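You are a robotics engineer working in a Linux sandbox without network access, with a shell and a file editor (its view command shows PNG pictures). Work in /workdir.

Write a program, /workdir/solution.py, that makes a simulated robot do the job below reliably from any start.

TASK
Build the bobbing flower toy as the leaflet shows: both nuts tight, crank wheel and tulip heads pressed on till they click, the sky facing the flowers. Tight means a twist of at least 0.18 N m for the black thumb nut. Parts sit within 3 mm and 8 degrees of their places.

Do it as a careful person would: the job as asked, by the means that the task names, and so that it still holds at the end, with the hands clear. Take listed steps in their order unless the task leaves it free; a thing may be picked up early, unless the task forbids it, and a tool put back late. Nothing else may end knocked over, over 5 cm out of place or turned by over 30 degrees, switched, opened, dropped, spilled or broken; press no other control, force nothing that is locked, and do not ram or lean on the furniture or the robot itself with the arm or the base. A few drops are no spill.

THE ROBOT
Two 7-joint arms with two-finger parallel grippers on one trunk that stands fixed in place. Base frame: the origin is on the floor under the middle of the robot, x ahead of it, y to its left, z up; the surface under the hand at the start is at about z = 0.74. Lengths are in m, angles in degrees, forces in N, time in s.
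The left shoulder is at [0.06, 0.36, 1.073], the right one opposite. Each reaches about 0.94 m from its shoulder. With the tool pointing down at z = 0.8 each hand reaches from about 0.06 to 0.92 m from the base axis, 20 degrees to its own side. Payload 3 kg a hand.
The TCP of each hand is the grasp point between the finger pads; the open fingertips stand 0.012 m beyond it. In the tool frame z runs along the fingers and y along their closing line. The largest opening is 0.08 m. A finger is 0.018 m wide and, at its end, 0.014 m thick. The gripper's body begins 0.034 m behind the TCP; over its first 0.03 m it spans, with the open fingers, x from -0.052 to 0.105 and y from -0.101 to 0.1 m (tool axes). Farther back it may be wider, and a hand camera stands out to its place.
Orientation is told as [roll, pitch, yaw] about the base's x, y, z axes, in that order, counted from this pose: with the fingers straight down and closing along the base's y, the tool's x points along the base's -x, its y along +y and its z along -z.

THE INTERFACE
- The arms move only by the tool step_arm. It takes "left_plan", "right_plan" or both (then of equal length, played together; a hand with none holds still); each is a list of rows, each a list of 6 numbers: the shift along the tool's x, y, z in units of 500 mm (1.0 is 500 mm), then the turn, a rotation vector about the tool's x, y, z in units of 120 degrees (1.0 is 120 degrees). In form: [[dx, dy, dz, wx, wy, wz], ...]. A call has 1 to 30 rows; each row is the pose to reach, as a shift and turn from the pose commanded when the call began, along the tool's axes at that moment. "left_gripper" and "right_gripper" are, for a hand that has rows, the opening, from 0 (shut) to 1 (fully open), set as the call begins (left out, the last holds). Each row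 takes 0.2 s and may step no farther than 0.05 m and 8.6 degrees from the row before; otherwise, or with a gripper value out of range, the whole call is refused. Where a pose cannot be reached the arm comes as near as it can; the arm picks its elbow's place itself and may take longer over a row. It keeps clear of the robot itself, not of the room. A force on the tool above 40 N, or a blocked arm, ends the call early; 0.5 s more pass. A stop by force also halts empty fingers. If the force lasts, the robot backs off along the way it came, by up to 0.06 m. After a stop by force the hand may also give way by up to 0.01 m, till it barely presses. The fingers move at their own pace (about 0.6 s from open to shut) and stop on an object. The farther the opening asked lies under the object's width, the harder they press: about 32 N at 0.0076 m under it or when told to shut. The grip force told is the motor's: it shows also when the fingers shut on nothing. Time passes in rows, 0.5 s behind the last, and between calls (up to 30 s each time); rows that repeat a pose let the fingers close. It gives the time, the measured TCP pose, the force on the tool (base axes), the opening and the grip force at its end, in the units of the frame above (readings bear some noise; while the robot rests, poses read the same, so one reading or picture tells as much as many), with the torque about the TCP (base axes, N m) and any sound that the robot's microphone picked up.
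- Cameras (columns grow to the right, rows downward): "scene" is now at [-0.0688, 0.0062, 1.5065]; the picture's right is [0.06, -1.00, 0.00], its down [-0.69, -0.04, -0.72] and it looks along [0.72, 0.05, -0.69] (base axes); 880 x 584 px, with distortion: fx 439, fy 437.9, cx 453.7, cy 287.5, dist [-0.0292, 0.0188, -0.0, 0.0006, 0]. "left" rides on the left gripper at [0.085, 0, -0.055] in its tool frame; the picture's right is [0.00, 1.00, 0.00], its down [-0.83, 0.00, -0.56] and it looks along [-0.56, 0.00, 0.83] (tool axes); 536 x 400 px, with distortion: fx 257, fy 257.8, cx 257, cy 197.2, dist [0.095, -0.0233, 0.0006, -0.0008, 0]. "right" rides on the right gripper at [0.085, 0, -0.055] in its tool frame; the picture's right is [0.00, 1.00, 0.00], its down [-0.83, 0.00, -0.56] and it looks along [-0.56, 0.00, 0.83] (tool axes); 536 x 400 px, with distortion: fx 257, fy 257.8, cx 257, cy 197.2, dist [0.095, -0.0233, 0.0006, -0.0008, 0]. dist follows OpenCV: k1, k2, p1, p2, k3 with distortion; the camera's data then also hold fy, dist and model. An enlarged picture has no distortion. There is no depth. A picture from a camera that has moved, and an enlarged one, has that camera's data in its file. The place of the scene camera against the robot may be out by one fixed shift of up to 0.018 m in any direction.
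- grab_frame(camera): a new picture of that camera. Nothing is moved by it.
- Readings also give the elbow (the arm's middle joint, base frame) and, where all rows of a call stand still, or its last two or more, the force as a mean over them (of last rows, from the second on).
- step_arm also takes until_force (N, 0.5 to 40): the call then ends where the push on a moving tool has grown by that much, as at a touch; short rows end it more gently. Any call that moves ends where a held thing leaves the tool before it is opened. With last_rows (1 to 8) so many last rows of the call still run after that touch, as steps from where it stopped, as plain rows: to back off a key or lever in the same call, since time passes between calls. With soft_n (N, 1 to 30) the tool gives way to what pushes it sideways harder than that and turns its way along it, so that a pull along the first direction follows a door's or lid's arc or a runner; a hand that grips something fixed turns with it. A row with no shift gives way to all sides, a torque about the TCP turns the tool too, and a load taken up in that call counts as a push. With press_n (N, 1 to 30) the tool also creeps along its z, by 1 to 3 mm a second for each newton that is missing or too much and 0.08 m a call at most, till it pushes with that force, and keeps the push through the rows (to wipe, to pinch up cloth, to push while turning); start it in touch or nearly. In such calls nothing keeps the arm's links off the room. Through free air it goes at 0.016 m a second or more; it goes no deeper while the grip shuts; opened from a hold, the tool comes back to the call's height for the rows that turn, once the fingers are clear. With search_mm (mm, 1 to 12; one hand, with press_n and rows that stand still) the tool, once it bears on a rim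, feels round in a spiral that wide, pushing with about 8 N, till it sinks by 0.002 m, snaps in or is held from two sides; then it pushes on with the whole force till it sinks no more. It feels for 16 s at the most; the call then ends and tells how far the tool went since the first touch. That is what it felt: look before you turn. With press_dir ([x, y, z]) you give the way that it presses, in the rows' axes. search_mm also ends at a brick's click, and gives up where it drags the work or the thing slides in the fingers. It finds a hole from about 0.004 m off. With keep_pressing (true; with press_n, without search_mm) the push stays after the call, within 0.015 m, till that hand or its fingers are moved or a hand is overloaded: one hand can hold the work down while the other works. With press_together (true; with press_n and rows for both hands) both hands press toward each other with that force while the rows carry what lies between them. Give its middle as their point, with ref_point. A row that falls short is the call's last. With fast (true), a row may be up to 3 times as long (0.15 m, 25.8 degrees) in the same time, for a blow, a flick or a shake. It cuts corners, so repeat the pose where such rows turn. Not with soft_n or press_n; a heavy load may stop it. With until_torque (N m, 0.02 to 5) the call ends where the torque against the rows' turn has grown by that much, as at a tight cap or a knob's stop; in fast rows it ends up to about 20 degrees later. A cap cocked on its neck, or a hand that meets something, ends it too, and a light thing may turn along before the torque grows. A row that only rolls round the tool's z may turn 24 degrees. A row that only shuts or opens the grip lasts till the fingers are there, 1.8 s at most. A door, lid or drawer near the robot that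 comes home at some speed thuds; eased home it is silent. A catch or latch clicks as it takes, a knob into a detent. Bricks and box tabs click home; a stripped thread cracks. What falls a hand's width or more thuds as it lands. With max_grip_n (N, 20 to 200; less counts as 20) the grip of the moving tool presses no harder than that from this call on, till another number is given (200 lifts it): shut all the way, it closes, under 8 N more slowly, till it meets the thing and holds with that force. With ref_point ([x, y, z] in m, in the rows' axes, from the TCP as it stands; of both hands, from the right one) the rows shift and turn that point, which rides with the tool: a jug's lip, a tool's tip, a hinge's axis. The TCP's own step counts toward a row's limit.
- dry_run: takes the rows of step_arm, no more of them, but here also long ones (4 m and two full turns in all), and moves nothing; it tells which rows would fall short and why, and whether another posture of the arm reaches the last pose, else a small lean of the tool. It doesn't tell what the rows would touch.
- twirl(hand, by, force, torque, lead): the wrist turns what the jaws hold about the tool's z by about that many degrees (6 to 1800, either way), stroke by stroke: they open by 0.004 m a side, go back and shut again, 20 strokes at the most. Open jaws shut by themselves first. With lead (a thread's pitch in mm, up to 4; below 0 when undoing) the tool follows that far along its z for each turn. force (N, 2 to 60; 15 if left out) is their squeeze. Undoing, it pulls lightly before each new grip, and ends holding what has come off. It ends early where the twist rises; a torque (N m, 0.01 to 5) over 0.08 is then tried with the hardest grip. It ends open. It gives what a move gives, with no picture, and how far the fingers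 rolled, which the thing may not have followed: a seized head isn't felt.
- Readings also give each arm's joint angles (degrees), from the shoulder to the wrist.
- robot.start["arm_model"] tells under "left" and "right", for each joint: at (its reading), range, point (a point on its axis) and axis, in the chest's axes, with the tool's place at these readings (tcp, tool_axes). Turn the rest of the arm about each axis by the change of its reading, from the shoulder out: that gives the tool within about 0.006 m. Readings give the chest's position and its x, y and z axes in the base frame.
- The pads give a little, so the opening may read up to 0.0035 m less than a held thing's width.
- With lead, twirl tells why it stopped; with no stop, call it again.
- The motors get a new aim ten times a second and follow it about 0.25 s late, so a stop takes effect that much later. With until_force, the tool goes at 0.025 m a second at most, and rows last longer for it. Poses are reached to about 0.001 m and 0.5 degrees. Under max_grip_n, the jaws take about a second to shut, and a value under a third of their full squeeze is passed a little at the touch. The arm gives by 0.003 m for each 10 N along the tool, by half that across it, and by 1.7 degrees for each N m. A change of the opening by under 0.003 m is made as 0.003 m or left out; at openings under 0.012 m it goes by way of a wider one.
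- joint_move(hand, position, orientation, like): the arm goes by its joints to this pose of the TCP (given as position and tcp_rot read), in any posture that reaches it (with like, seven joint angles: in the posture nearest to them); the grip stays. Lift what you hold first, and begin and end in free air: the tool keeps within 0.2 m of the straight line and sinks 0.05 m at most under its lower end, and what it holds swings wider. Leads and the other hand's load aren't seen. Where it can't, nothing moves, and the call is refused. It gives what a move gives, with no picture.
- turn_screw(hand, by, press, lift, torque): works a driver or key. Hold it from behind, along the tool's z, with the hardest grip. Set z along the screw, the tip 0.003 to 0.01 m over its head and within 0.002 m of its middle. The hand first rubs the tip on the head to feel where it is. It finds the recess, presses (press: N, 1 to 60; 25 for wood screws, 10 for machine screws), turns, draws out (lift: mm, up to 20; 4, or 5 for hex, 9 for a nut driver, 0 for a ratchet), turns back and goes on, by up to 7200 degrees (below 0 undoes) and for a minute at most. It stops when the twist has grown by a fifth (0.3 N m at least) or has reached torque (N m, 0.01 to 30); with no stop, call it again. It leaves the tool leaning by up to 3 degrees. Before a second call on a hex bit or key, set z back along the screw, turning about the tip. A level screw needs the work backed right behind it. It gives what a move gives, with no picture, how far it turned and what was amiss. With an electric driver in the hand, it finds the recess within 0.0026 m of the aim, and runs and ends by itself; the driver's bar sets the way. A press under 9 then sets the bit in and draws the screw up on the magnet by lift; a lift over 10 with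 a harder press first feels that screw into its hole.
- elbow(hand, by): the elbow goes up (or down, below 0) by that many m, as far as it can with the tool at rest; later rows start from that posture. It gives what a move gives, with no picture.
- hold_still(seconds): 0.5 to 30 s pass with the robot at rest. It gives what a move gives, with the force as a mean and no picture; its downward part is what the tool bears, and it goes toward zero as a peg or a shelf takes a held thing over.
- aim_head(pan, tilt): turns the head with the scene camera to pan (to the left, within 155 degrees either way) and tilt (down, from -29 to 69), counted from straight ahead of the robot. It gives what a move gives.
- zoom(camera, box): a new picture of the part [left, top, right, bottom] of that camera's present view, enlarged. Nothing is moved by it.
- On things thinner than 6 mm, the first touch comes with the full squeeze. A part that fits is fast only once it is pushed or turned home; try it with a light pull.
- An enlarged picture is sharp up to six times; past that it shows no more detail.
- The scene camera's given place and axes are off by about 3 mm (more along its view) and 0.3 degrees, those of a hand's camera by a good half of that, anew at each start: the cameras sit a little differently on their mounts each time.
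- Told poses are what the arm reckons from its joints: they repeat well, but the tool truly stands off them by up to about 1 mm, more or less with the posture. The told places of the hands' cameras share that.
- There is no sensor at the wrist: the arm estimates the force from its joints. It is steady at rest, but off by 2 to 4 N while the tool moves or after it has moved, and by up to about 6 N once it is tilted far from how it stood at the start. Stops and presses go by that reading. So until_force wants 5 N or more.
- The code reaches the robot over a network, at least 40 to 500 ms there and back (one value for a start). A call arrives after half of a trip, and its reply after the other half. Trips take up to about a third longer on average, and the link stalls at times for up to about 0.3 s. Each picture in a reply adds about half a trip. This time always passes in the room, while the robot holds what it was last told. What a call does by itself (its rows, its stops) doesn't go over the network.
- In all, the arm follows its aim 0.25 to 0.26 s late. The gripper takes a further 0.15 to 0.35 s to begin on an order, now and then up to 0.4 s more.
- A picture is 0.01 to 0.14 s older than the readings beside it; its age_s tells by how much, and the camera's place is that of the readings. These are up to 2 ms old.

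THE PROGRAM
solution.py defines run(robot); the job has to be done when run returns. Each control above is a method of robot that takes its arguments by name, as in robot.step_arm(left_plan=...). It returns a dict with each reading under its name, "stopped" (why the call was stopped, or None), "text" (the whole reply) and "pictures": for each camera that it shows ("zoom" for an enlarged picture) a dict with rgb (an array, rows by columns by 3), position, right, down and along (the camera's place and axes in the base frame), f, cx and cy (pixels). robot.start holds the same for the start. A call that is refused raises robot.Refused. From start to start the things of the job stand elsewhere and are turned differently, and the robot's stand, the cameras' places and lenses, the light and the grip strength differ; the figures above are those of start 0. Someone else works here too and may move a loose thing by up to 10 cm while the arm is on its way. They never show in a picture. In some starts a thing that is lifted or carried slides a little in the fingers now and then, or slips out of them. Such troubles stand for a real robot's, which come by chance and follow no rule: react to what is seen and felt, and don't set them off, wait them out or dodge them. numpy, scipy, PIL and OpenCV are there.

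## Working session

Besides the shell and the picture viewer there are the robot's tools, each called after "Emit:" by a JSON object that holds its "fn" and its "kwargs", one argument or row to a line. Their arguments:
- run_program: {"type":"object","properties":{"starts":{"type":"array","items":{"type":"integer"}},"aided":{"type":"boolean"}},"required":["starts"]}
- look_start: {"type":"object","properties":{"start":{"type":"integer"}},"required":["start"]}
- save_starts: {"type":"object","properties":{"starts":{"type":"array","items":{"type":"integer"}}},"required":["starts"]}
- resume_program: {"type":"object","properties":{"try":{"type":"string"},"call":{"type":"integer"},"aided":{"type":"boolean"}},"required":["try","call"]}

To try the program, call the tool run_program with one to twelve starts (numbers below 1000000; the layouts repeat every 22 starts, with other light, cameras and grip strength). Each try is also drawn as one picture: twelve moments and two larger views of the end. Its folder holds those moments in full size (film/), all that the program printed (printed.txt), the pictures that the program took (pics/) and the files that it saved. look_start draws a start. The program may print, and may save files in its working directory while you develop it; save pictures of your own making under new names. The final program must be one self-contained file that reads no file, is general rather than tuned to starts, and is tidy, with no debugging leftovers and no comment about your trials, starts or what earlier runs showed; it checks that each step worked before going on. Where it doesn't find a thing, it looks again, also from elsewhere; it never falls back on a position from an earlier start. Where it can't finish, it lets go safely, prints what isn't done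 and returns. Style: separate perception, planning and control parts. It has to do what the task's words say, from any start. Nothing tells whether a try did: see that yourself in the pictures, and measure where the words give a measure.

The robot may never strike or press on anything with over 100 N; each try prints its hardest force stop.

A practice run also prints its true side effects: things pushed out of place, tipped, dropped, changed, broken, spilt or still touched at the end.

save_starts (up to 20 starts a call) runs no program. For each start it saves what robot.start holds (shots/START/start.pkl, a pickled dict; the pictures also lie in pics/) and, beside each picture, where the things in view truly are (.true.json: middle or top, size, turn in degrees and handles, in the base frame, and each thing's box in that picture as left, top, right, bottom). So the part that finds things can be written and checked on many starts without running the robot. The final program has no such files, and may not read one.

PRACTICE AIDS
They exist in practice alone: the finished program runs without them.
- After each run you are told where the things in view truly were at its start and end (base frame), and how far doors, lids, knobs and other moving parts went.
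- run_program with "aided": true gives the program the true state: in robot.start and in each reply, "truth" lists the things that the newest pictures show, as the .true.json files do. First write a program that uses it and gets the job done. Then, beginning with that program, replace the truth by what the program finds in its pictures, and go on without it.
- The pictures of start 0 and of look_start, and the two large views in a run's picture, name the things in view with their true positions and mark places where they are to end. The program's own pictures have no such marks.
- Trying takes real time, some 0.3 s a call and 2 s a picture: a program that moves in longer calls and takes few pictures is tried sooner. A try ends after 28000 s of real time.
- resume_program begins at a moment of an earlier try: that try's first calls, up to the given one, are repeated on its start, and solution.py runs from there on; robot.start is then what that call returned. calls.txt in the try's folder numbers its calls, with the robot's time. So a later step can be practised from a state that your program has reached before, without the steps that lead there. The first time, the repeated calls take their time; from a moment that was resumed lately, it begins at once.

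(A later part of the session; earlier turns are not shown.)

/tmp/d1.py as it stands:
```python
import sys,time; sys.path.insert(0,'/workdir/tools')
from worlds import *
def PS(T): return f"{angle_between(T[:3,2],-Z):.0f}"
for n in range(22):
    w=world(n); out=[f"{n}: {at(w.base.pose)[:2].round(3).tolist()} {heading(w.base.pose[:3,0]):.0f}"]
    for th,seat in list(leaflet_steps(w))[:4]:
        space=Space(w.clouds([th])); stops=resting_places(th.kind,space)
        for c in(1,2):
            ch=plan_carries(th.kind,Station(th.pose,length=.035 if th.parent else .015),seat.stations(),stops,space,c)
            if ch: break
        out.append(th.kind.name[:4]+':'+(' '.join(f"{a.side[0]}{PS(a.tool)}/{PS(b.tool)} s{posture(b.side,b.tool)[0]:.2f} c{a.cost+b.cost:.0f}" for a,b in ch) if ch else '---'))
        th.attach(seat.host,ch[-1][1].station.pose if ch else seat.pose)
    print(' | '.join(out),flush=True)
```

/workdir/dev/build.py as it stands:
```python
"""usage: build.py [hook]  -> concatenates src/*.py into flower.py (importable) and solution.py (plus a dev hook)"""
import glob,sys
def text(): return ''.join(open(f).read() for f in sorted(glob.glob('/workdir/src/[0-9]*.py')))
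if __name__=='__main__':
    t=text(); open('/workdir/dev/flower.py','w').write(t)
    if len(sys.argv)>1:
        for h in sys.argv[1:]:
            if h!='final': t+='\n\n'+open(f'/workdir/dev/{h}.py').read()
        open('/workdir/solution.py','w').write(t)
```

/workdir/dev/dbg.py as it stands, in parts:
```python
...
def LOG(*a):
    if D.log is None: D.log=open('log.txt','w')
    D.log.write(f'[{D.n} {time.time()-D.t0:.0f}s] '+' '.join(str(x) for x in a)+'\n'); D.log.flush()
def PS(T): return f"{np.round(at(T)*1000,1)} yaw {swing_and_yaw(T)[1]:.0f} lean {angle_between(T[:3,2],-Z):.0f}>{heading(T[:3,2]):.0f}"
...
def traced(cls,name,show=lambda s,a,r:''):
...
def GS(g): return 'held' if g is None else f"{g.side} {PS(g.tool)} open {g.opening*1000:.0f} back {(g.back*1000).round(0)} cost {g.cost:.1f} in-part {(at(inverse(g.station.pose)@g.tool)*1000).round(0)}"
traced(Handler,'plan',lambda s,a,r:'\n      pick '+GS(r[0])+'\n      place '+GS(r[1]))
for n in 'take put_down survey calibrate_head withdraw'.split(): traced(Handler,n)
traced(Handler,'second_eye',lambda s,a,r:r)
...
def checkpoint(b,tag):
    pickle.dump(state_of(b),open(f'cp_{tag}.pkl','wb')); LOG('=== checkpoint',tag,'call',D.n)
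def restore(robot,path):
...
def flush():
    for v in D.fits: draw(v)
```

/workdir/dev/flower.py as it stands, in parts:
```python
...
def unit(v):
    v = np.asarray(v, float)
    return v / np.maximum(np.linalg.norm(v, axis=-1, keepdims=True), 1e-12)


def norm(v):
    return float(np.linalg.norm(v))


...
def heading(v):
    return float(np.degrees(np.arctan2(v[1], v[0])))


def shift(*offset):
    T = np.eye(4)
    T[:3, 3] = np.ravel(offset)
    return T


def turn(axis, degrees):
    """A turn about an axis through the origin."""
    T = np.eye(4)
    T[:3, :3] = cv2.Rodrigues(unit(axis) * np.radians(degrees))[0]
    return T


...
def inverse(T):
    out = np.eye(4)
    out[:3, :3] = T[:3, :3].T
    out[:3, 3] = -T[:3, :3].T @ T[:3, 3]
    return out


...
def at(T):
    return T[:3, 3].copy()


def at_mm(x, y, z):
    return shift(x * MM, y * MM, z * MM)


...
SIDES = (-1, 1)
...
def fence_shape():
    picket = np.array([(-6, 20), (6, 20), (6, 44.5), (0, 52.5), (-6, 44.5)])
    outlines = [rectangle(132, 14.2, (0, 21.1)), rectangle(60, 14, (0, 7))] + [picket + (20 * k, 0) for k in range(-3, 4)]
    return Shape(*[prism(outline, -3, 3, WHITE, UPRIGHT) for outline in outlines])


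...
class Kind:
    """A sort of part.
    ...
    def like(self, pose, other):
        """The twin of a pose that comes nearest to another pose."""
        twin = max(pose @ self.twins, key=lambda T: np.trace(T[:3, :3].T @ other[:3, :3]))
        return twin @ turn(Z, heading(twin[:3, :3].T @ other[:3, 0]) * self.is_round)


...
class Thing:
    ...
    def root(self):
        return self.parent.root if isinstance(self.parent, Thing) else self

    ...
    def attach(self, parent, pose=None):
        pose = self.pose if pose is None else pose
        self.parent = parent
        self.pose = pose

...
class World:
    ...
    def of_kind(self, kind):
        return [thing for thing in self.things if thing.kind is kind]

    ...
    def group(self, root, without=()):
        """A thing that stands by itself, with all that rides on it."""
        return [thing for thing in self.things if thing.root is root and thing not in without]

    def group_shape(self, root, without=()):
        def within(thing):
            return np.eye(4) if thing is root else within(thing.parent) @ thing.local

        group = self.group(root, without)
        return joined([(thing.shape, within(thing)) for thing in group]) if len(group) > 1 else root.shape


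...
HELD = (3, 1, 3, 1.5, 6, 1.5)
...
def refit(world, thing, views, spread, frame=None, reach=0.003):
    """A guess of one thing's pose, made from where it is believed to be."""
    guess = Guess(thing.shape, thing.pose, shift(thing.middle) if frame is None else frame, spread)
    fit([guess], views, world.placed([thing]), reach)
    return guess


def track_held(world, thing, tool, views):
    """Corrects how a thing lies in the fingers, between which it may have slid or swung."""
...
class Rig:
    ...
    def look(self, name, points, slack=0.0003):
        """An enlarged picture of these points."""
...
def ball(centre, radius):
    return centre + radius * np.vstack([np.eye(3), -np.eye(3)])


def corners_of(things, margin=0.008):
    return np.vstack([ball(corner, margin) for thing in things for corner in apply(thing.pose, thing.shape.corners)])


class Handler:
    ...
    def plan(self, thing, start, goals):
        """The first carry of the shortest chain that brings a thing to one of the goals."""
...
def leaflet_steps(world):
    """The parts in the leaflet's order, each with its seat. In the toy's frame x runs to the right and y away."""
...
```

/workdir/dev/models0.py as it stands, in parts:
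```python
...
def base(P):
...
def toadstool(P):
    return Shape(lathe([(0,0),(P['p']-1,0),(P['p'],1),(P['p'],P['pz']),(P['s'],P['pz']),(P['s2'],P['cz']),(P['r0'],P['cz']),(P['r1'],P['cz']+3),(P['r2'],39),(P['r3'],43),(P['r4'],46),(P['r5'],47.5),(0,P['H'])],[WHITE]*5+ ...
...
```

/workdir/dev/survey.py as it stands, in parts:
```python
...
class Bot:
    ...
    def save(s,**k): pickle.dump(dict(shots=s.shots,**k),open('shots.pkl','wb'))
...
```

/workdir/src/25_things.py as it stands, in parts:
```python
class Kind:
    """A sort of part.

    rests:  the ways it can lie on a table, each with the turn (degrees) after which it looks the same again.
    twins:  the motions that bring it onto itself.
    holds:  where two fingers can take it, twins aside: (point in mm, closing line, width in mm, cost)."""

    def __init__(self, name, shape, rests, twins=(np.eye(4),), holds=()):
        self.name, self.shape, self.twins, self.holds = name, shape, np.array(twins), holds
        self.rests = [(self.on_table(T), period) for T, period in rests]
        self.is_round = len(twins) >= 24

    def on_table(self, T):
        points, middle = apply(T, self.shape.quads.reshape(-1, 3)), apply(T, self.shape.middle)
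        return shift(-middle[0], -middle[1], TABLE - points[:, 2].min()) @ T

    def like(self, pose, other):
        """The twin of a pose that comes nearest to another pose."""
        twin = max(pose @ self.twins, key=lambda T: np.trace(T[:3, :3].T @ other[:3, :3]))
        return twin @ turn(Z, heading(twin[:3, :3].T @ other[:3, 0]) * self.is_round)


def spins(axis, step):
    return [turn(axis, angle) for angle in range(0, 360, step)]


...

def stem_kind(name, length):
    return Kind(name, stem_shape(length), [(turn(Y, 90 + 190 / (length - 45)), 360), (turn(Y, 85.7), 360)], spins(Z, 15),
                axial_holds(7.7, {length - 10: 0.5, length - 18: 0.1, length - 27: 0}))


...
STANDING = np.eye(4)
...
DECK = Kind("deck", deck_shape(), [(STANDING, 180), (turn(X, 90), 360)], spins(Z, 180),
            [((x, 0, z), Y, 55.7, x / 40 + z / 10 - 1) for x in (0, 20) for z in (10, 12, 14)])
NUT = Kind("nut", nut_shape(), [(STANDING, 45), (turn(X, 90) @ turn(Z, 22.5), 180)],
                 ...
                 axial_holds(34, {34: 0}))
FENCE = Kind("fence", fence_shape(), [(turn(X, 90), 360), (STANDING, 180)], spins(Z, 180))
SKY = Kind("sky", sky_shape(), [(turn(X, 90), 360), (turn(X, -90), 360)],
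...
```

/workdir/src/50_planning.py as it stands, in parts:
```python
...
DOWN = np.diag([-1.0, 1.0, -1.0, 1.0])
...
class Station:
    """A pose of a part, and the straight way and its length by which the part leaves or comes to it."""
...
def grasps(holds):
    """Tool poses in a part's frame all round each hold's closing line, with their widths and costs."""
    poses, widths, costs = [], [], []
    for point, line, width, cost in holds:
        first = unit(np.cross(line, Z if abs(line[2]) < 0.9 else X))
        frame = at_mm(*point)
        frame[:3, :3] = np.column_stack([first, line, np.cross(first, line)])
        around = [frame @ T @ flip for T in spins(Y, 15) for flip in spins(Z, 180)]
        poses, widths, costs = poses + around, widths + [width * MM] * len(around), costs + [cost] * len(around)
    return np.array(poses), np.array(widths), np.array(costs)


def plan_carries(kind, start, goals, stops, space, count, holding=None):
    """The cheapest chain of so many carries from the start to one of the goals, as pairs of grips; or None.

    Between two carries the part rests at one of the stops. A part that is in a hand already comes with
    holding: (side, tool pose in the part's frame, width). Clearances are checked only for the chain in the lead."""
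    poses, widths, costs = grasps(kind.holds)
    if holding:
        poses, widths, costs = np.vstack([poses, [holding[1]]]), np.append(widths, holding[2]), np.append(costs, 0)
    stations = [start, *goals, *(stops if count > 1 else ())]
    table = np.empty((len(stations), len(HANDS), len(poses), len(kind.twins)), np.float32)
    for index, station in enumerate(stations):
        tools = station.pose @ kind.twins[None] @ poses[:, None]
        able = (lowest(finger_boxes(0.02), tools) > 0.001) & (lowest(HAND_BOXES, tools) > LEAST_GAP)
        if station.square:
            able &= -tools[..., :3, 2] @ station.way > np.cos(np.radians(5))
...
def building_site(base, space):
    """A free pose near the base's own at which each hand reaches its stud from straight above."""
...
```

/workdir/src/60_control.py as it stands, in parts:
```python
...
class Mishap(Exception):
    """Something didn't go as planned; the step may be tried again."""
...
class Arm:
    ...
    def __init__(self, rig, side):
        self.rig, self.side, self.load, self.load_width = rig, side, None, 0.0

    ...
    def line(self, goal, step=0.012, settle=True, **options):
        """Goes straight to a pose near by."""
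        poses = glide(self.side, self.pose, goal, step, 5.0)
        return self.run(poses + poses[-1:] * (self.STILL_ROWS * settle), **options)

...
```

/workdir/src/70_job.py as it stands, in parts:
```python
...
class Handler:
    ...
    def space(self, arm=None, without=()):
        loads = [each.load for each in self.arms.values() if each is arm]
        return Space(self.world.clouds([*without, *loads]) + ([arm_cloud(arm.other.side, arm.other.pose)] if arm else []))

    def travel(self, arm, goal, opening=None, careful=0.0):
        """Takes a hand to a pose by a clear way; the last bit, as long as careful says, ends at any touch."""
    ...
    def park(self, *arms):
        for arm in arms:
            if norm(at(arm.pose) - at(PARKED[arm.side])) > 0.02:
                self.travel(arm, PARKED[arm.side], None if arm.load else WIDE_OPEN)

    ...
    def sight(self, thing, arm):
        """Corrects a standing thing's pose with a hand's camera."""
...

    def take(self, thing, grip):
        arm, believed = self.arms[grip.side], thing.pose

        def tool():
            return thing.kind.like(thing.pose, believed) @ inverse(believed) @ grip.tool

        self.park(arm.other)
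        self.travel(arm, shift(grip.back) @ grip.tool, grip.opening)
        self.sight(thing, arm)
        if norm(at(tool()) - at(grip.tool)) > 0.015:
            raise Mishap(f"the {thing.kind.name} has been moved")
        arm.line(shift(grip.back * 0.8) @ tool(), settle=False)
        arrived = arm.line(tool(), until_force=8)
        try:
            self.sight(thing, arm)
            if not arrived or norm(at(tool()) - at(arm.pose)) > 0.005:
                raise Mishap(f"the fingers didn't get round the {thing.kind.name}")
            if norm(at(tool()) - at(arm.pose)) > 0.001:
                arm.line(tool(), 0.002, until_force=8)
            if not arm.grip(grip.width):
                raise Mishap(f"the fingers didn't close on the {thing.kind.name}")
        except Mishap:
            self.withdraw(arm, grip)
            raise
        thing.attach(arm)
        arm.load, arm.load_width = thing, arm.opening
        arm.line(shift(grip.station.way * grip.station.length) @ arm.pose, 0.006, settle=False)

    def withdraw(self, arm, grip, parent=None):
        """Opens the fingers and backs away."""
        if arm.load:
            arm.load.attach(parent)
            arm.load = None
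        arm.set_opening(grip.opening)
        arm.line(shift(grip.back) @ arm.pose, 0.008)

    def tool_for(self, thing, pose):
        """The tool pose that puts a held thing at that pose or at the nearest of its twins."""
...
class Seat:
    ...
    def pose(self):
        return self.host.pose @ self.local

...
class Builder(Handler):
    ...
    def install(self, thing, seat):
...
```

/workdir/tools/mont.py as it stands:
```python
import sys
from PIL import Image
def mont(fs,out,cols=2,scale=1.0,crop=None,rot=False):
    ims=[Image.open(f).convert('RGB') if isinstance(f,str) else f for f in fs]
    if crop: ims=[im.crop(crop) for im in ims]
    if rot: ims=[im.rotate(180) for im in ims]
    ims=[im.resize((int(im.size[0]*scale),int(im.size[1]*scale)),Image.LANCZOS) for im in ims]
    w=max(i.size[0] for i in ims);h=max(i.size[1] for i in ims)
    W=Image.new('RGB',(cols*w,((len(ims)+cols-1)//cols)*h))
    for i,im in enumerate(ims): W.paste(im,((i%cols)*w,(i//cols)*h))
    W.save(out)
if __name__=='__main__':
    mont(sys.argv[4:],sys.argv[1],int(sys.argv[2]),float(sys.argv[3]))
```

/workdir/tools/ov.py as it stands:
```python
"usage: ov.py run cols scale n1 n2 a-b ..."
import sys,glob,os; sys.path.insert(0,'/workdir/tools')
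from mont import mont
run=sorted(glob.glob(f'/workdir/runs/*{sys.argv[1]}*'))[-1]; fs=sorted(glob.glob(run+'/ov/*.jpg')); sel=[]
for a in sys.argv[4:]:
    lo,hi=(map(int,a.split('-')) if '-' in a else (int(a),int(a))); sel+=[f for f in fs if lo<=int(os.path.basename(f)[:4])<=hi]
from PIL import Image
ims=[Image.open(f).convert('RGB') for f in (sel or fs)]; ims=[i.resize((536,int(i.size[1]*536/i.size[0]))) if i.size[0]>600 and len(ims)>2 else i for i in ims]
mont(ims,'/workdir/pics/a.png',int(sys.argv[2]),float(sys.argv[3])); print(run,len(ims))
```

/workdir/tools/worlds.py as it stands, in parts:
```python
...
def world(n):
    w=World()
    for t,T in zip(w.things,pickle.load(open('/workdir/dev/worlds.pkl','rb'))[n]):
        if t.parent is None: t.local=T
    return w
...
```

View /workdir/pics/a.png

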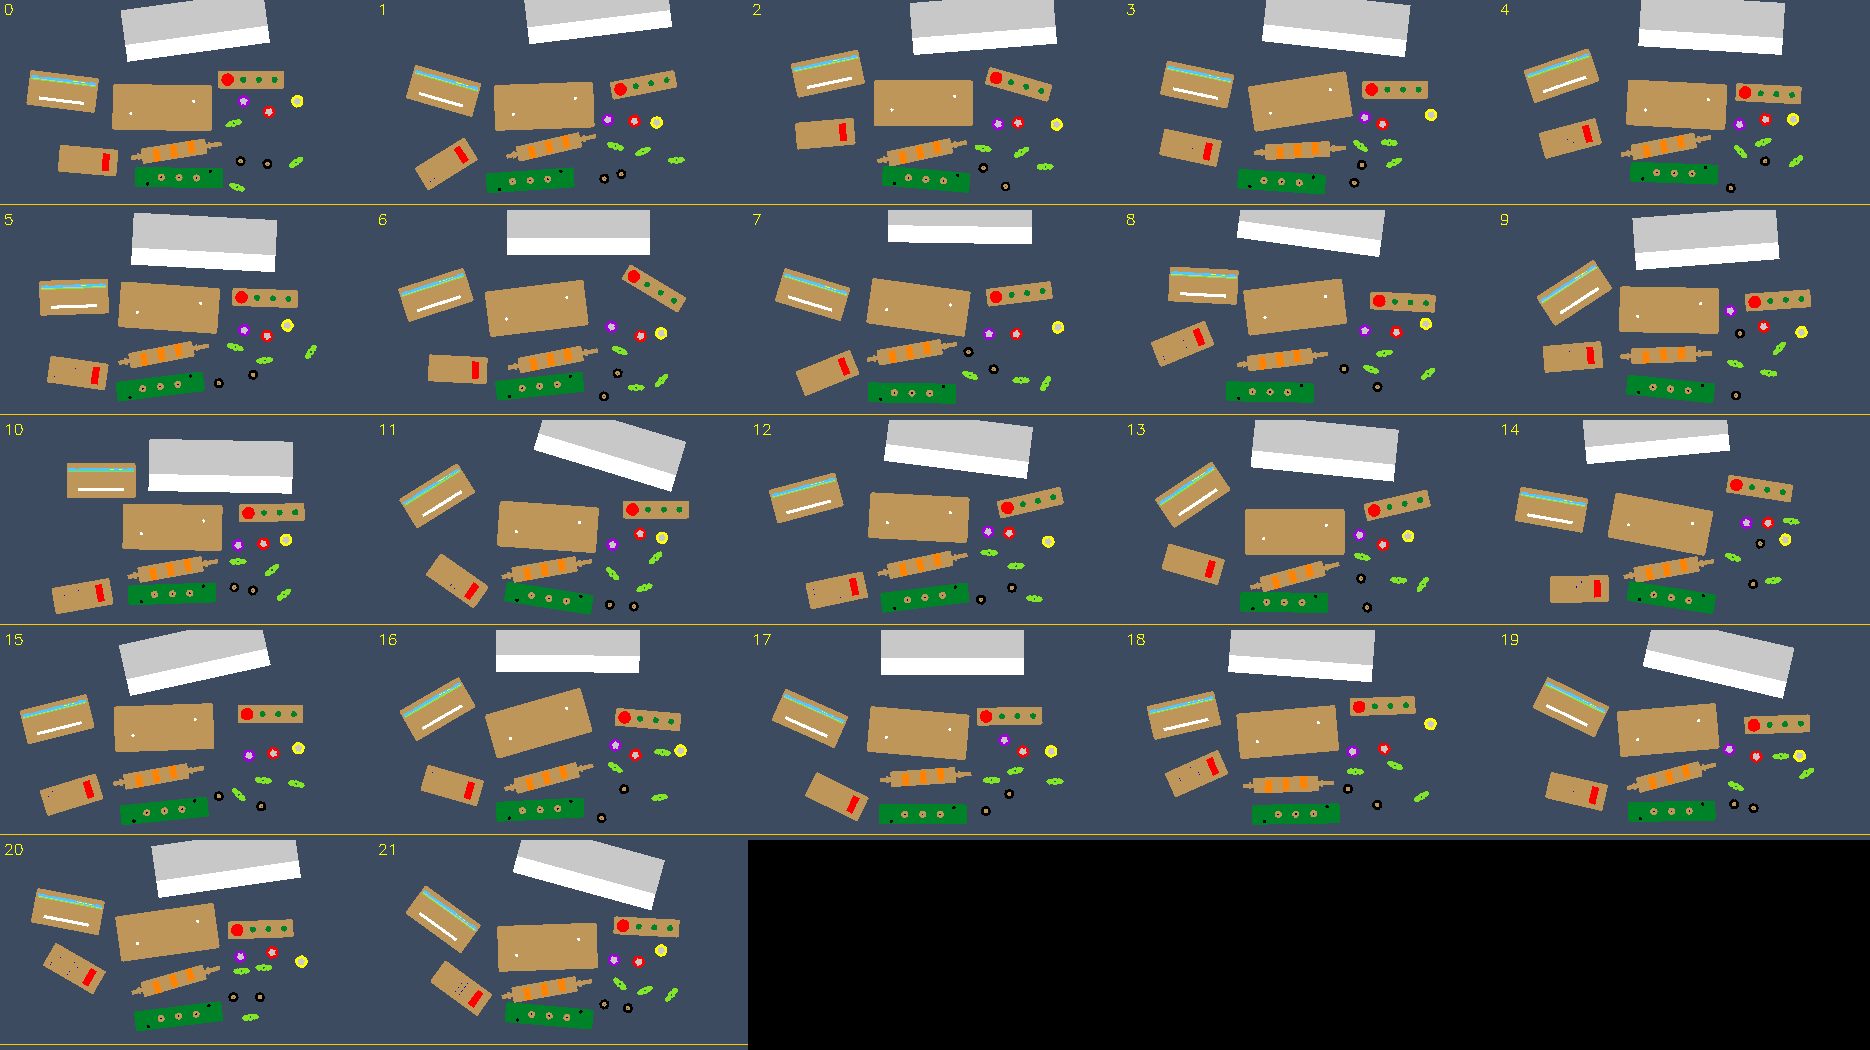

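```bash
cd /workdir
python - <<'E'
import re
p='/workdir/src/70_job.py'; s=open(p).read()
a=s.index("    def take(self, thing, grip):"); b=s.index("    def withdraw(")
s=s[:a]+'''    def reach_for(self, thing, grip):
        """Brings the open fingers round a thing."""
        arm, believed = self.arms[grip.side], thing.pose

        def tool():
            return thing.kind.like(thing.pose, believed) @ inverse(believed) @ grip.tool

        self.park(arm.other)
        self.travel(arm, shift(grip.back) @ grip.tool, grip.opening)
        self.sight(thing, arm)
        if norm(at(tool()) - at(grip.tool)) > 0.015:
            raise Mishap(f"the {thing.kind.name} has been moved")
        arm.line(shift(grip.back * 0.8) @ tool(), settle=False)
        arm.retreat = grip.back
        arrived = arm.line(tool(), until_force=8)
        self.sight(thing, arm)
        if not arrived or norm(at(tool()) - at(arm.pose)) > 0.005:
            raise Mishap(f"the fingers didn't get round the {thing.kind.name}")
        if norm(at(tool()) - at(arm.pose)) > 0.001:
            arm.line(tool(), 0.002, until_force=8)
        return arm

    def pinch(self, thing, grip):
        arm = self.reach_for(thing, grip)
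        if not arm.grip(grip.width):
            raise Mishap(f"the fingers didn't close on the {thing.kind.name}")
        return arm

    def take(self, thing, grip):
        arm = self.pinch(thing, grip)
        thing.attach(arm)
        arm.load, arm.load_width = thing, arm.opening
        arm.line(shift(grip.station.way * grip.station.length) @ arm.pose, 0.006, settle=False)

    def grips_on(self, root, holds, goal):
        """How a hand can hold a thing that stands by itself, where it is and at a goal."""
        whole = Kind(root.kind.name, self.world.group_shape(root), [], holds=holds)
        chain = plan_carries(whole, Station(root.pose), [Station(goal)], (), self.space(without=self.world.group(root)), 1)
        if not chain:
            raise Mishap(f"no hand can get hold of the {root.kind.name}")
        return chain[0]

    def slide(self, root, goal, holds):
        """Moves a thing along the table with all that rides on it. A hold without width is a spot to press on."""
        grip, last = self.grips_on(root, holds, goal)
        arm, pressing = (self.pinch if grip.width else self.reach_for)(root, grip), {}
        if not grip.width:
            arm.line(shift(0, 0, -0.012) @ arm.pose, 0.002, until_force=5)
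            pressing = dict(press_n=8, press_dir=(-Z @ arm.pose[:3, :3]).tolist())
        first = arm.pose
        arm.line(goal @ inverse(root.pose) @ first, 0.004, **pressing)
        root.pose = shift(0, 0, first[2, 3] - arm.pose[2, 3]) @ arm.pose @ inverse(first) @ root.pose
        if pressing:
            arm.line(shift(0, 0, 0.008) @ arm.pose, settle=False)
        self.withdraw(arm, last)
        self.sight(root, arm)

'''+s[b:]
s=s.replace('''        arm.line(shift(grip.back) @ arm.pose, 0.008)
''','''        arm.line(shift(grip.back) @ arm.pose, 0.008)
        arm.retreat = None
''')
open(p,'w').write(s)
p='/workdir/src/60_control.py'; s=open(p).read()
s=s.replace("self.rig, self.side, self.load, self.load_width = rig, side, None, 0.0","self.rig, self.side, self.load, self.load_width, self.retreat = rig, side, None, 0.0, None")
open(p,'w').write(s)
p='/workdir/src/50_planning.py'; s=open(p).read()
s=s.replace('''    poses, widths, costs = grasps(kind.holds)
    if holding:''','''    if count > 1 and not stops:
        return None
    poses, widths, costs = grasps(kind.holds)
    if holding:''')
open(p,'w').write(s)
p='/workdir/dev/dbg.py'; s=open(p).read()
s=s.replace("for n in 'take put_down","traced(Handler,'grips_on',lambda s,a,r:'\\n      pick '+GS(r[0])+'\\n      place '+GS(r[1]))\nfor n in 'take slide put_down")
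open(p,'w').write(s)
E
cat > dev/t2.py <<'E'
def run(robot):
    b=restore(robot,'/workdir/runs/014_start0/cp_survey.pkl'); w=b.world
    try:
        goal=building_site(w.base.pose,b.space(without=[w.base])); goal=shift(at(goal)-at(w.base.pose))@w.base.pose
        LOG('goal',at(goal)*1000,heading(goal[:3,0]))
        b.slide(w.base,goal,[((0,0,38),X,0,0),((0,0,38),Y,0,0)]); LOG('got',at(w.base.pose)*1000,heading(w.base.pose[:3,0])); checkpoint(b,'slid')
        for k,(t,s) in enumerate(list(leaflet_steps(w))[:4]):
            b.install(t,s); checkpoint(b,f'i{k}')
    except Mishap as e: print('MISHAP',e)
    finally: flush()
E
python dev/build.py dbg t2; grep -n "" runs/014_start0/calls.txt | tail -3
```

```text
14:14 31.0 s step_arm
15:15 33.6 s step_arm
16:16 34.1 s zoom
```

Emit:
{"fn": "resume_program", "kwargs": {
  "try": "014_start0",
  "call": 16
}}

```text
start 0: the program ran to its end; ended at 56 s after 8 calls; force stops 1, the hardest at 40 N; side effects: none; picture: runs/015_start0/film.png
truly, at the start (base frame, m): crank toy base middle [0.785, 0.074, 0.798], turned -91.0 degrees; blue side wall middle [0.634, 0.351, 0.791], turned -95.0 degrees; blue side wall middle [0.628, 0.293, 0.791], turned -95.0 degrees; camshaft middle [0.658, 0.033, 0.773], turned 99.0 degrees; green deck middle [0.579, 0.025, 0.753], turned -91.0 degrees; medium green stem middle [0.867, -0.256, 0.809], turned -90.0 degrees; leaf pair middle [0.739, -0.136, 0.747], turned -75.0 degrees; long green stem middle [0.867, -0.164, 0.821], turned -90.0 degrees; leaf pair middle [0.551, -0.146, 0.747], turned -109.0 degrees; short green stem middle [0.867, -0.21, 0.798], turned -90.0 degrees; leaf pair middle [0.624, -0.319, 0.747], turned -56.0 degrees; red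 toadstool middle [0.867, -0.118, 0.784], turned -90.0 degrees; white fence middle [0.805, 0.37, 0.775], turned -97.0 degrees; sky board middle [0.867, 0.363, 0.852], turned -97.0 degrees; black thumb nut middle [0.627, -0.156, 0.748], turned -71.0 degrees; black thumb nut middle [0.619, -0.235, 0.748], turned -107.0 degrees
truly, at the end (base frame, m): crank toy base middle [0.779, 0.065, 0.798], turned -89.0 degrees; blue side wall middle [0.634, 0.351, 0.791], turned -95.0 degrees; blue side wall middle [0.628, 0.293, 0.791], turned -95.0 degrees; camshaft middle [0.658, 0.033, 0.773], turned 99.0 degrees; green deck middle [0.579, 0.025, 0.753], turned -91.0 degrees; medium green stem middle [0.867, -0.256, 0.809], turned -90.0 degrees; leaf pair middle [0.739, -0.136, 0.747], turned -75.0 degrees; long green stem middle [0.867, -0.164, 0.821], turned -90.0 degrees; leaf pair middle [0.551, -0.146, 0.747], turned -109.0 degrees; short green stem middle [0.867, -0.21, 0.798], turned -90.0 degrees; leaf pair middle [0.624, -0.319, 0.747], turned -56.0 degrees; red toadstool middle [0.867, -0.118, 0.784], turned -90.0 degrees; white fence middle [0.805, 0.37, 0.775], turned -97.0 degrees; sky board middle [0.867, 0.363, 0.852], turned -97.0 degrees; black thumb nut middle [0.627, -0.156, 0.748], turned -71.0 degrees; black thumb nut middle [0.619, -0.235, 0.748], turned -107.0 degrees
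MISHAP the left arm was stopped: stopped in row 12 (left hand): the force on the tool passed its limit at 40 N (the readings are from after the stop); the commanded pose is now the measured one
```

```bash
cd /workdir && cat runs/015_start0/log.txt | cut -c1-700; python tools/ov.py 015 2 0.8
```

```text
[16 16s] goal [769.95  34.47 740.91] -90.57559390523721
[16 16s] slide base
[16 16s] grips_on base
[16 16s]   -> grips_on 
      pick left [785.   74.5 778.9] yaw -91 lean 15>-91 open 22 back [ 0. 14. 53.] cost 0.8 in-part [ 0.  0. 38.]
      place left [770.   34.5 778.9] yaw -91 lean 15>-91 open 22 back [ 0. 14. 53.] cost 0.8 in-part [ 0.  0. 38.] 0.6s
[17 19s]   step_arm left 19 {'left_gripper': 0.275} [ 711.8  176.1 1000.4] yaw -78 lean 12>-93 F [-0.6  2.   0.7] o 22.0  
[18 20s]   step_arm left 14 {} [786.1  89.5 833. ] yaw -90 lean 15>-89 F [ 0.2  0.6 -0.2] o 22.0  
[19 21s]     fit [19] base s0.90 n213 d[-1.3 -0.3 -0.6  0.  -0.  -0.6] {}
[20 22s]   step_arm left 2 {} [784.8  85.6 821. ] yaw -91 lean 15>-92 F [-0.3 -0.2  0.7] o 22.0  
[21 23s]   step_arm left 7 {'until_force': 8} [783.6  74.  778.1] yaw -91 lean 15>-92 F [-0.8  1.   1.6] o 22.0  
[22 23s]     fit [22] base s0.94 n128 d[ 0.4 -0.1 -0.2  0.1  0.2  0.3] {}
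[23 24s]   step_arm left 10 {'until_force': 5} [784.   73.9 774.1] yaw -91 lean 15>-92 F [ 0.1 -0.6  2.9] o 22.0 STOP stopped in row 5 (left hand): the force on the tool changed by as much as was asked; the commanded pose now li 
[24 26s]   step_arm left 14 {'press_n': 8, 'press_dir': [0.25881904510252074, 0.005057552690283629, 0.9659125856168375]} [770.7  37.5 774.3] yaw -91 lean 15>-92 F [0.  0.3 1.9] o 22.0 STOP stopped in row 12 (left hand): the force on the tool passed its limit at 40 N (the readings are from after the 
[24 26s]      TEXT left joints allow a turn about the tool's z of: [150.0, -210.0] | stops so far: 1, the hardest at 40 N | stopped in row 12 (left hand): the force on the tool passed its limit at 40 N (the readings are from after the stop); the commanded pose is now the measured one
[24 26s]   !! slide the left arm was stopped: stopped in row 12 (left hand): the force on the tool passed its limit at 40 N (the readings are from after the stop); the commanded pose is now the measured one
/workdir/runs/015_start0 2
```

View /workdir/pics/a.png

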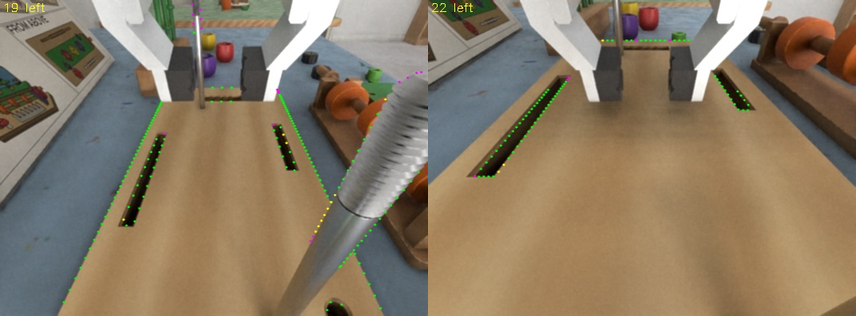

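```bash
cd /workdir && cat runs/015_start0/calls.txt | tail -9; cat > dev/t3.py <<'E'
def run(robot):
    b=restore(robot,'/workdir/runs/014_start0/cp_survey.pkl'); w=b.world; arm=b.arms['left']
    try:
        T=arm.pose; LOG(PS(T))
        arm.run([arm.pose]*3)
        arm.run([shift(0,0,-.002)@arm.pose]*4)
        for k in range(3):
            P=arm.pose
            arm.run([shift(-.001*i,-.003*i,0)@P for i in range(1,5)])
            b.sight(w.base,arm); LOG('base',at(w.base.pose)*1000,heading(w.base.pose[:3,0]))
    except Mishap as e: print('MISHAP',e)
    finally: flush()
E
python dev/build.py dbg t3
```

```text
16 34.1 s zoom
17 42.3 s step_arm
18 45.9 s step_arm
19 46.2 s zoom
20 47.5 s step_arm
21 50.6 s step_arm
22 50.9 s zoom
23 52.9 s step_arm
24 56.2 s step_arm
```

Emit:
{"fn": "resume_program", "kwargs": {
  "try": "015_start0",
  "call": 23
}}

```text
start 0: the program ran to its end; ended at 62 s after 7 calls; force stops 1, the hardest at 40 N; side effects: toy base is still touched; picture: runs/016_start0/film.png
truly, at the start (base frame, m): crank toy base middle [0.785, 0.074, 0.798], turned -91.0 degrees; blue side wall middle [0.634, 0.351, 0.791], turned -95.0 degrees; blue side wall middle [0.628, 0.293, 0.791], turned -95.0 degrees; camshaft middle [0.658, 0.033, 0.773], turned 99.0 degrees; green deck middle [0.579, 0.025, 0.753], turned -91.0 degrees; medium green stem middle [0.867, -0.256, 0.809], turned -90.0 degrees; leaf pair middle [0.739, -0.136, 0.747], turned -75.0 degrees; long green stem middle [0.867, -0.164, 0.821], turned -90.0 degrees; leaf pair middle [0.551, -0.146, 0.747], turned -109.0 degrees; short green stem middle [0.867, -0.21, 0.798], turned -90.0 degrees; leaf pair middle [0.624, -0.319, 0.747], turned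 -56.0 degrees; red toadstool middle [0.867, -0.118, 0.784], turned -90.0 degrees; white fence middle [0.805, 0.37, 0.775], turned -97.0 degrees; sky board middle [0.867, 0.363, 0.852], turned -97.0 degrees; black thumb nut middle [0.627, -0.156, 0.748], turned -71.0 degrees; black thumb nut middle [0.619, -0.235, 0.748], turned -107.0 degrees
truly, at the end (base frame, m): crank toy base middle [0.781, 0.068, 0.798], turned -90.0 degrees; blue side wall middle [0.634, 0.351, 0.791], turned -95.0 degrees; blue side wall middle [0.628, 0.293, 0.791], turned -95.0 degrees; camshaft middle [0.658, 0.033, 0.773], turned 99.0 degrees; green deck middle [0.579, 0.025, 0.753], turned -91.0 degrees; medium green stem middle [0.867, -0.256, 0.809], turned -90.0 degrees; leaf pair middle [0.739, -0.136, 0.747], turned -75.0 degrees; long green stem middle [0.867, -0.164, 0.821], turned -90.0 degrees; leaf pair middle [0.551, -0.146, 0.747], turned -109.0 degrees; short green stem middle [0.867, -0.21, 0.798], turned -90.0 degrees; leaf pair middle [0.624, -0.319, 0.747], turned -56.0 degrees; red toadstool middle [0.867, -0.118, 0.784], turned -90.0 degrees; white fence middle [0.805, 0.37, 0.775], turned -97.0 degrees; sky board middle [0.867, 0.363, 0.852], turned -97.0 degrees; black thumb nut middle [0.627, -0.156, 0.748], turned -71.0 degrees; black thumb nut middle [0.619, -0.235, 0.748], turned -107.0 degrees
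MISHAP the left arm was stopped: stopped in row 4 (left hand): the force on the tool passed its limit at 40 N (the readings are from after the stop); the commanded pose is now the measured one
```

```bash
cd /workdir && cat runs/016_start0/log.txt | cut -c1-300
```

```text
[16 8s] [784.   73.7 774. ] yaw -91 lean 15>-92
[17 9s]   step_arm left 3 {} [783.8  74.4 774.3] yaw -91 lean 15>-92 F [ 0.1 -1.1  2.6] o 22.0  
[18 10s]   step_arm left 4 {} [783.9  74.4 774.1] yaw -91 lean 15>-92 F [-1.9 -0.6  6.2] o 21.7  
[19 11s]   step_arm left 4 {} [780.2  62.3 774. ] yaw -91 lean 15>-91 F [1.6 3.6 5.3] o 22.0  
[20 12s]     fit [20] base s0.85 n151 d[-0.7 -1.5 -0.5  0.1  0.2 -0.5] {}
[20 12s] base [784.1   73.03 740.41] -91.04105716476568
[21 13s]   step_arm left 4 {} [776.   51.3 774. ] yaw -91 lean 15>-91 F [2.  4.8 6. ] o 22.0  
[22 13s]     fit [22] base s0.93 n165 d[-1.2 -3.5 -0.3 -0.   0.1 -0.2] {}
[22 13s] base [782.83  69.49 740.07] -91.2315808244074
[23 14s]   step_arm left 4 {} [772.6  40.7 774.2] yaw -92 lean 15>-92 F [0.1 2.2 2.2] o 22.0 STOP stopped in row 4 (left hand): the force on the tool passed its limit at 40 N (the readings are from after the  
```

```bash
cd /workdir && ls runs/016_start0/film runs/016_start0/pics; python -c "
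from PIL import Image
im=Image.open('runs/016_start0/film.png'); print(im.size); w,h=im.size; im.crop((0,int(h*.55),w,h)).save('pics/a.png')"
```

```text
runs/016_start0/film:
00_34s.png
01_34s.png
02_42s.png
03_42s.png
04_48s.png
05_48s.png
06_53s.png
07_53s.png
08_58s.png
09_58s.png
10_62s.png
11_62s.png

runs/016_start0/pics:
039_zoom.json
039_zoom.png
041_zoom.json
041_zoom.png
(1280, 1000)
```

View /workdir/pics/a.png

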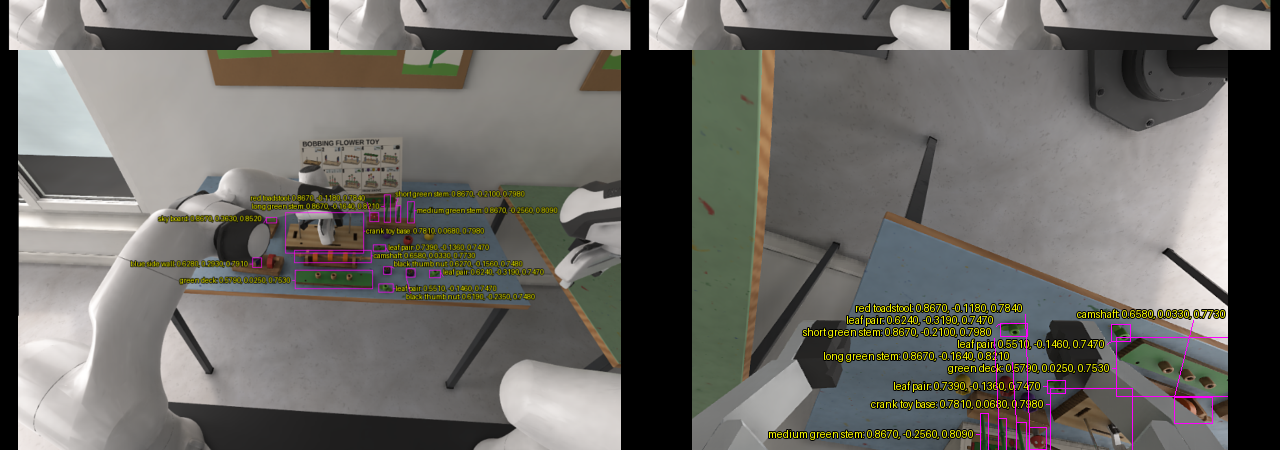

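```bash
cd /workdir; python dev/build.py && python /tmp/d1.py
```

```text
0: [0.785, 0.074] -91 | wall:l15/15 s0.68 c0 | wall:l0/0 s0.68 c0 | cams:l0/0 s0.69 c0 | deck:l0/0 s0.69 c0
1: [0.789, 0.051] -88 | wall:l30/30 s0.68 c0 | wall:l0/0 s0.68 c0 | cams:l0/15 s0.68 c0 | deck:l0/0 s0.70 c1
2: [0.798, 0.036] -90 | wall:l30/30 s0.69 c0 | wall:l15/15 s0.67 c0 | cams:r0/30 s0.67 c0 | deck:---
3: [0.803, 0.027] -81 | wall:l45/45 s0.70 c0 | wall:l15/15 s0.65 c0 | cams:r0/30 s0.67 c0 | deck:---
4: [0.793, 0.02] -93 | wall:l30/30 s0.68 c0 | wall:l15/15 s0.68 c0 | cams:r0/15 s0.69 c0 | deck:---
5: [0.814, 0.054] -94 | wall:l30/30 s0.68 c0 | wall:l15/15 s0.67 c0 | cams:l0/30 s0.66 c0 | deck:---
6: [0.812, 0.073] -83 | wall:l30/30 s0.70 c0 | wall:l15/15 s0.66 c0 | cams:l0/15 s0.67 c1 | deck:---
7: [0.815, 0.05] -98 | wall:l30/30 s0.67 c0 | wall:l15/15 s0.71 c0 | cams:l0/30 s0.66 c0 | deck:---
8: [0.816, 0.042] -83 | wall:l45/45 s0.70 c0 | wall:l15/15 s0.67 c0 | cams:l0/30 s0.68 c0 | deck:---
9: [0.807, 0.042] -91 | wall:l30/30 s0.69 c0 | wall:l15/15 s0.68 c0 | cams:l0/30 s0.66 c0 | deck:---
10: [0.786, 0.044] -91 | wall:l30/30 s0.67 c0 | wall:l15/15 s0.66 c0 | cams:l0/15 s0.67 c0 | deck:l0/0 s0.70 c1
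11: [0.787, 0.04] -94 | wall:l15/15 s0.70 c0 | wall:l15/15 s0.67 c0 | cams:l0/15 s0.68 c0 | deck:l0/0 s0.71 c0
12: [0.814, 0.049] -93 | wall:r30/30 s0.63 c0 | wall:l15/15 s0.69 c0 | cams:l0/30 s0.66 c0 | deck:---
13: [0.772, 0.043] -90 | wall:l15/15 s0.69 c0 | wall:l0/0 s0.67 c0 | cams:l0/0 s0.68 c0 | deck:l0/0 s0.70 c1
14: [0.795, 0.068] -101 | wall:l15/15 s0.67 c0 | wall:l15/15 s0.69 c0 | cams:l0/15 s0.67 c0 | deck:l0/0 s0.70 c0
15: [0.814, 0.069] -88 | wall:l30/30 s0.69 c0 | wall:l15/15 s0.67 c0 | cams:l0/15 s0.67 c1 | deck:---
16: [0.827, 0.067] -74 | wall:--- | wall:l15/15 s0.65 c0 | cams:l0/15 s0.68 c1 | deck:---
17: [0.798, 0.051] -95 | wall:l30/30 s0.67 c0 | wall:l15/15 s0.68 c0 | cams:l0/15 s0.68 c0 | deck:l0/0 s0.71 c0
18: [0.801, 0.064] -85 | wall:l30/30 s0.69 c0 | wall:l15/15 s0.65 c0 | cams:l0/15 s0.68 c0 | deck:l0/0 s0.70 c0
19: [0.807, 0.045] -85 | wall:l30/30 s0.70 c0 | wall:l0/0 s0.70 c0 | cams:l0/15 s0.67 c1 | deck:---
20: [0.83, 0.059] -82 | wall:l75/75 s0.70 c0 | wall:l15/15 s0.67 c0 | cams:l0/30 s0.68 c0 | deck:---
21: [0.786, 0.041] -88 | wall:l30/30 s0.68 c0 | wall:l0/0 s0.68 c0 | cams:l0/15 s0.68 c0 | deck:l0/0 s0.71 c0
```

```bash
cd /workdir && python - <<'E'
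p='/workdir/src/25_things.py'; s=open(p).read()
s=s.replace('''    holds:  where two fingers can take it, twins aside: (point in mm, closing line, width in mm, cost)."""
''','''    holds:  where two fingers can take it, twins aside: (point in mm, closing line, width in mm, cost) and, if
            the fingers can come from one side only, the way they point."""
''')
s=s.replace('''def stem_kind(''','''def picket_hold(end, slant, lean):
    """A hold across the corners of an end picket: one fingertip reaches into the gap beside it, as far as it goes."""
    (sin, cos), (flat, steep) = ((np.sin(a), np.cos(a)) for a in np.radians([slant, lean]))
    ahead, overlap = np.array([-end * sin, cos, 0]), 8 * sin - 0.6
    corner = (60 * end, 0, 43.5 - overlap * steep / flat) + ahead * (6 * sin - 3 * cos + overlap)
    way = ahead * flat - Z * steep
    return (corner - 12 * way - 9 * (ahead * steep + Z * flat), np.array([cos, end * sin, 0]), 12 * cos + 6 * sin,
            (60 - lean) / 10, way)


def stem_kind(''')
s=s.replace('''FENCE = Kind("fence", fence_shape(), [(turn(X, 90), 360), (STANDING, 180)], spins(Z, 180))''',
'''FENCE = Kind("fence", fence_shape(), [(turn(X, 90), 360), (STANDING, 180)], spins(Z, 180),
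             [picket_hold(end, 33, lean) for end in SIDES for lean in (60, 52, 45)])''')
s=s.replace("[((x, 0, z), Y, 55.7, x / 40 + z / 10 - 1) for x in (0, 20) for z in (10, 12, 14)])","[((x, 0, z), Y, 55.7, x / 40 + z / 10 - 1) for x in (0, 20) for z in (10, 12, 14, 16, 17.5)])")
open(p,'w').write(s)
p='/workdir/src/50_planning.py'; s=open(p).read()
s=s.replace('''    for point, line, width, cost in holds:
        first = unit(np.cross(line, Z if abs(line[2]) < 0.9 else X))
        frame = at_mm(*point)
        frame[:3, :3] = np.column_stack([first, line, np.cross(first, line)])
        around = [frame @ T @ flip for T in spins(Y, 15) for flip in spins(Z, 180)]
''','''    for point, line, width, cost, *only in holds:
        way = only[0] if only else np.cross(unit(np.cross(line, Z if abs(line[2]) < 0.9 else X)), line)
        frame = at_mm(*point)
        frame[:3, :3] = np.column_stack([np.cross(line, way), line, way])
        around = [frame @ T @ flip for T in spins(Y, 360 if only else 15) for flip in spins(Z, 180)]
''')
open(p,'w').write(s)
E
cat > dev/t3.py <<'E'
def run(robot):
    b=restore(robot,'/workdir/runs/014_start0/cp_survey.pkl'); w=b.world
    try:
        t=w.of_kind(FENCE)[0]; FENCE.holds=[picket_hold(-1,33,60),picket_hold(1,33,60)]
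        pick,_=b.plan(t,Station(t.pose,length=.02),[Station(shift(0,0,.03)@t.pose)])
        pick.opening=pick.width+.007
        b.take(t,pick); arm=b.arms[pick.side]
        for k in range(2):
            v=b.rig.look(arm.side,corners_of([t],.012)); track_held(w,t,arm.pose,[v]); LOG('held',PS(t.pose@DOWN))
            v=b.rig.look(arm.side,ball(at(arm.pose),.02)); refit(w,t,[v],HELD)
            P=arm.pose; arm.line(shift(-.05,0,.1)@P,.03); arm.line(shift(0,0,.02)@P,.03)
    except Mishap as e: print('MISHAP',e)
    finally: flush()
E
python dev/build.py dbg t3
```

```text
(no output)
```

Emit:
{"fn": "resume_program", "kwargs": {
  "try": "014_start0",
  "call": 16
}}

```text
start 0: the program ran to its end; ended at 34 s after 0 calls; force stops 0; side effects: none; picture: runs/017_start0/film.png
truly, at the start (base frame, m): crank toy base middle [0.785, 0.074, 0.798], turned -91.0 degrees; blue side wall middle [0.634, 0.351, 0.791], turned -95.0 degrees; blue side wall middle [0.628, 0.293, 0.791], turned -95.0 degrees; camshaft middle [0.658, 0.033, 0.773], turned 99.0 degrees; green deck middle [0.579, 0.025, 0.753], turned -91.0 degrees; medium green stem middle [0.867, -0.256, 0.809], turned -90.0 degrees; leaf pair middle [0.739, -0.136, 0.747], turned -75.0 degrees; long green stem middle [0.867, -0.164, 0.821], turned -90.0 degrees; leaf pair middle [0.551, -0.146, 0.747], turned -109.0 degrees; short green stem middle [0.867, -0.21, 0.798], turned -90.0 degrees; leaf pair middle [0.624, -0.319, 0.747], turned -56.0 degrees; red toadstool middle [0.867, -0.118, 0.784], turned -90.0 degrees; white fence middle [0.805, 0.37, 0.775], turned -97.0 degrees; sky board middle [0.867, 0.363, 0.852], turned -97.0 degrees; black thumb nut middle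 [0.627, -0.156, 0.748], turned -71.0 degrees; black thumb nut middle [0.619, -0.235, 0.748], turned -107.0 degrees
truly, at the end (base frame, m): crank toy base middle [0.785, 0.074, 0.798], turned -91.0 degrees; blue side wall middle [0.634, 0.351, 0.791], turned -95.0 degrees; blue side wall middle [0.628, 0.293, 0.791], turned -95.0 degrees; camshaft middle [0.658, 0.033, 0.773], turned 99.0 degrees; green deck middle [0.579, 0.025, 0.753], turned -91.0 degrees; medium green stem middle [0.867, -0.256, 0.809], turned -90.0 degrees; leaf pair middle [0.739, -0.136, 0.747], turned -75.0 degrees; long green stem middle [0.867, -0.164, 0.821], turned -90.0 degrees; leaf pair middle [0.551, -0.146, 0.747], turned -109.0 degrees; short green stem middle [0.867, -0.21, 0.798], turned -90.0 degrees; leaf pair middle [0.624, -0.319, 0.747], turned -56.0 degrees; red toadstool middle [0.867, -0.118, 0.784], turned -90.0 degrees; white fence middle [0.805, 0.37, 0.775], turned -97.0 degrees; sky board middle [0.867, 0.363, 0.852], turned -97.0 degrees; black thumb nut middle [0.627, -0.156, 0.748], turned -71.0 degrees; black thumb nut middle [0.619, -0.235, 0.748], turned -107.0 degrees
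MISHAP there is no clear way for the left hand
```

```bash
cd /workdir && cat runs/017_start0/log.txt | cut -c1-300; python tools/ov.py 017 3 0.8
```

```text
[16 1s] plan fence
[16 2s]   -> plan 
      pick left [803.5 437.4 787.8] yaw 141 lean 60>-39 open 35 back [-37.  30.  28.] cost 1.0 in-part [-66.  -9.  40.]
      place left [803.5 437.4 817.8] yaw 141 lean 60>-39 open 35 back [-37.  30.  28.] cost 1.0 in-part [-66.  -9.  40.] 0.7s
[16 2s] take fence
[16 2s]   !! take there is no clear way for the left handTraceback (most recent call last):
  File "/workdir/tools/ov.py", line 9, in <module>
    mont(ims,'/workdir/pics/a.png',int(sys.argv[2]),float(sys.argv[3])); print(run,len(ims))
    ~~~~^^^^^^^^^^^^^^^^^^^^^^^^^^^^^^^^^^^^^^^^^^^^^^^^^^^^^^^^^^^^^^^
  File "/workdir/tools/mont.py", line 8, in mont
    w=max(i.size[0] for i in ims);h=max(i.size[1] for i in ims)
ValueError: max() iterable argument is empty
```

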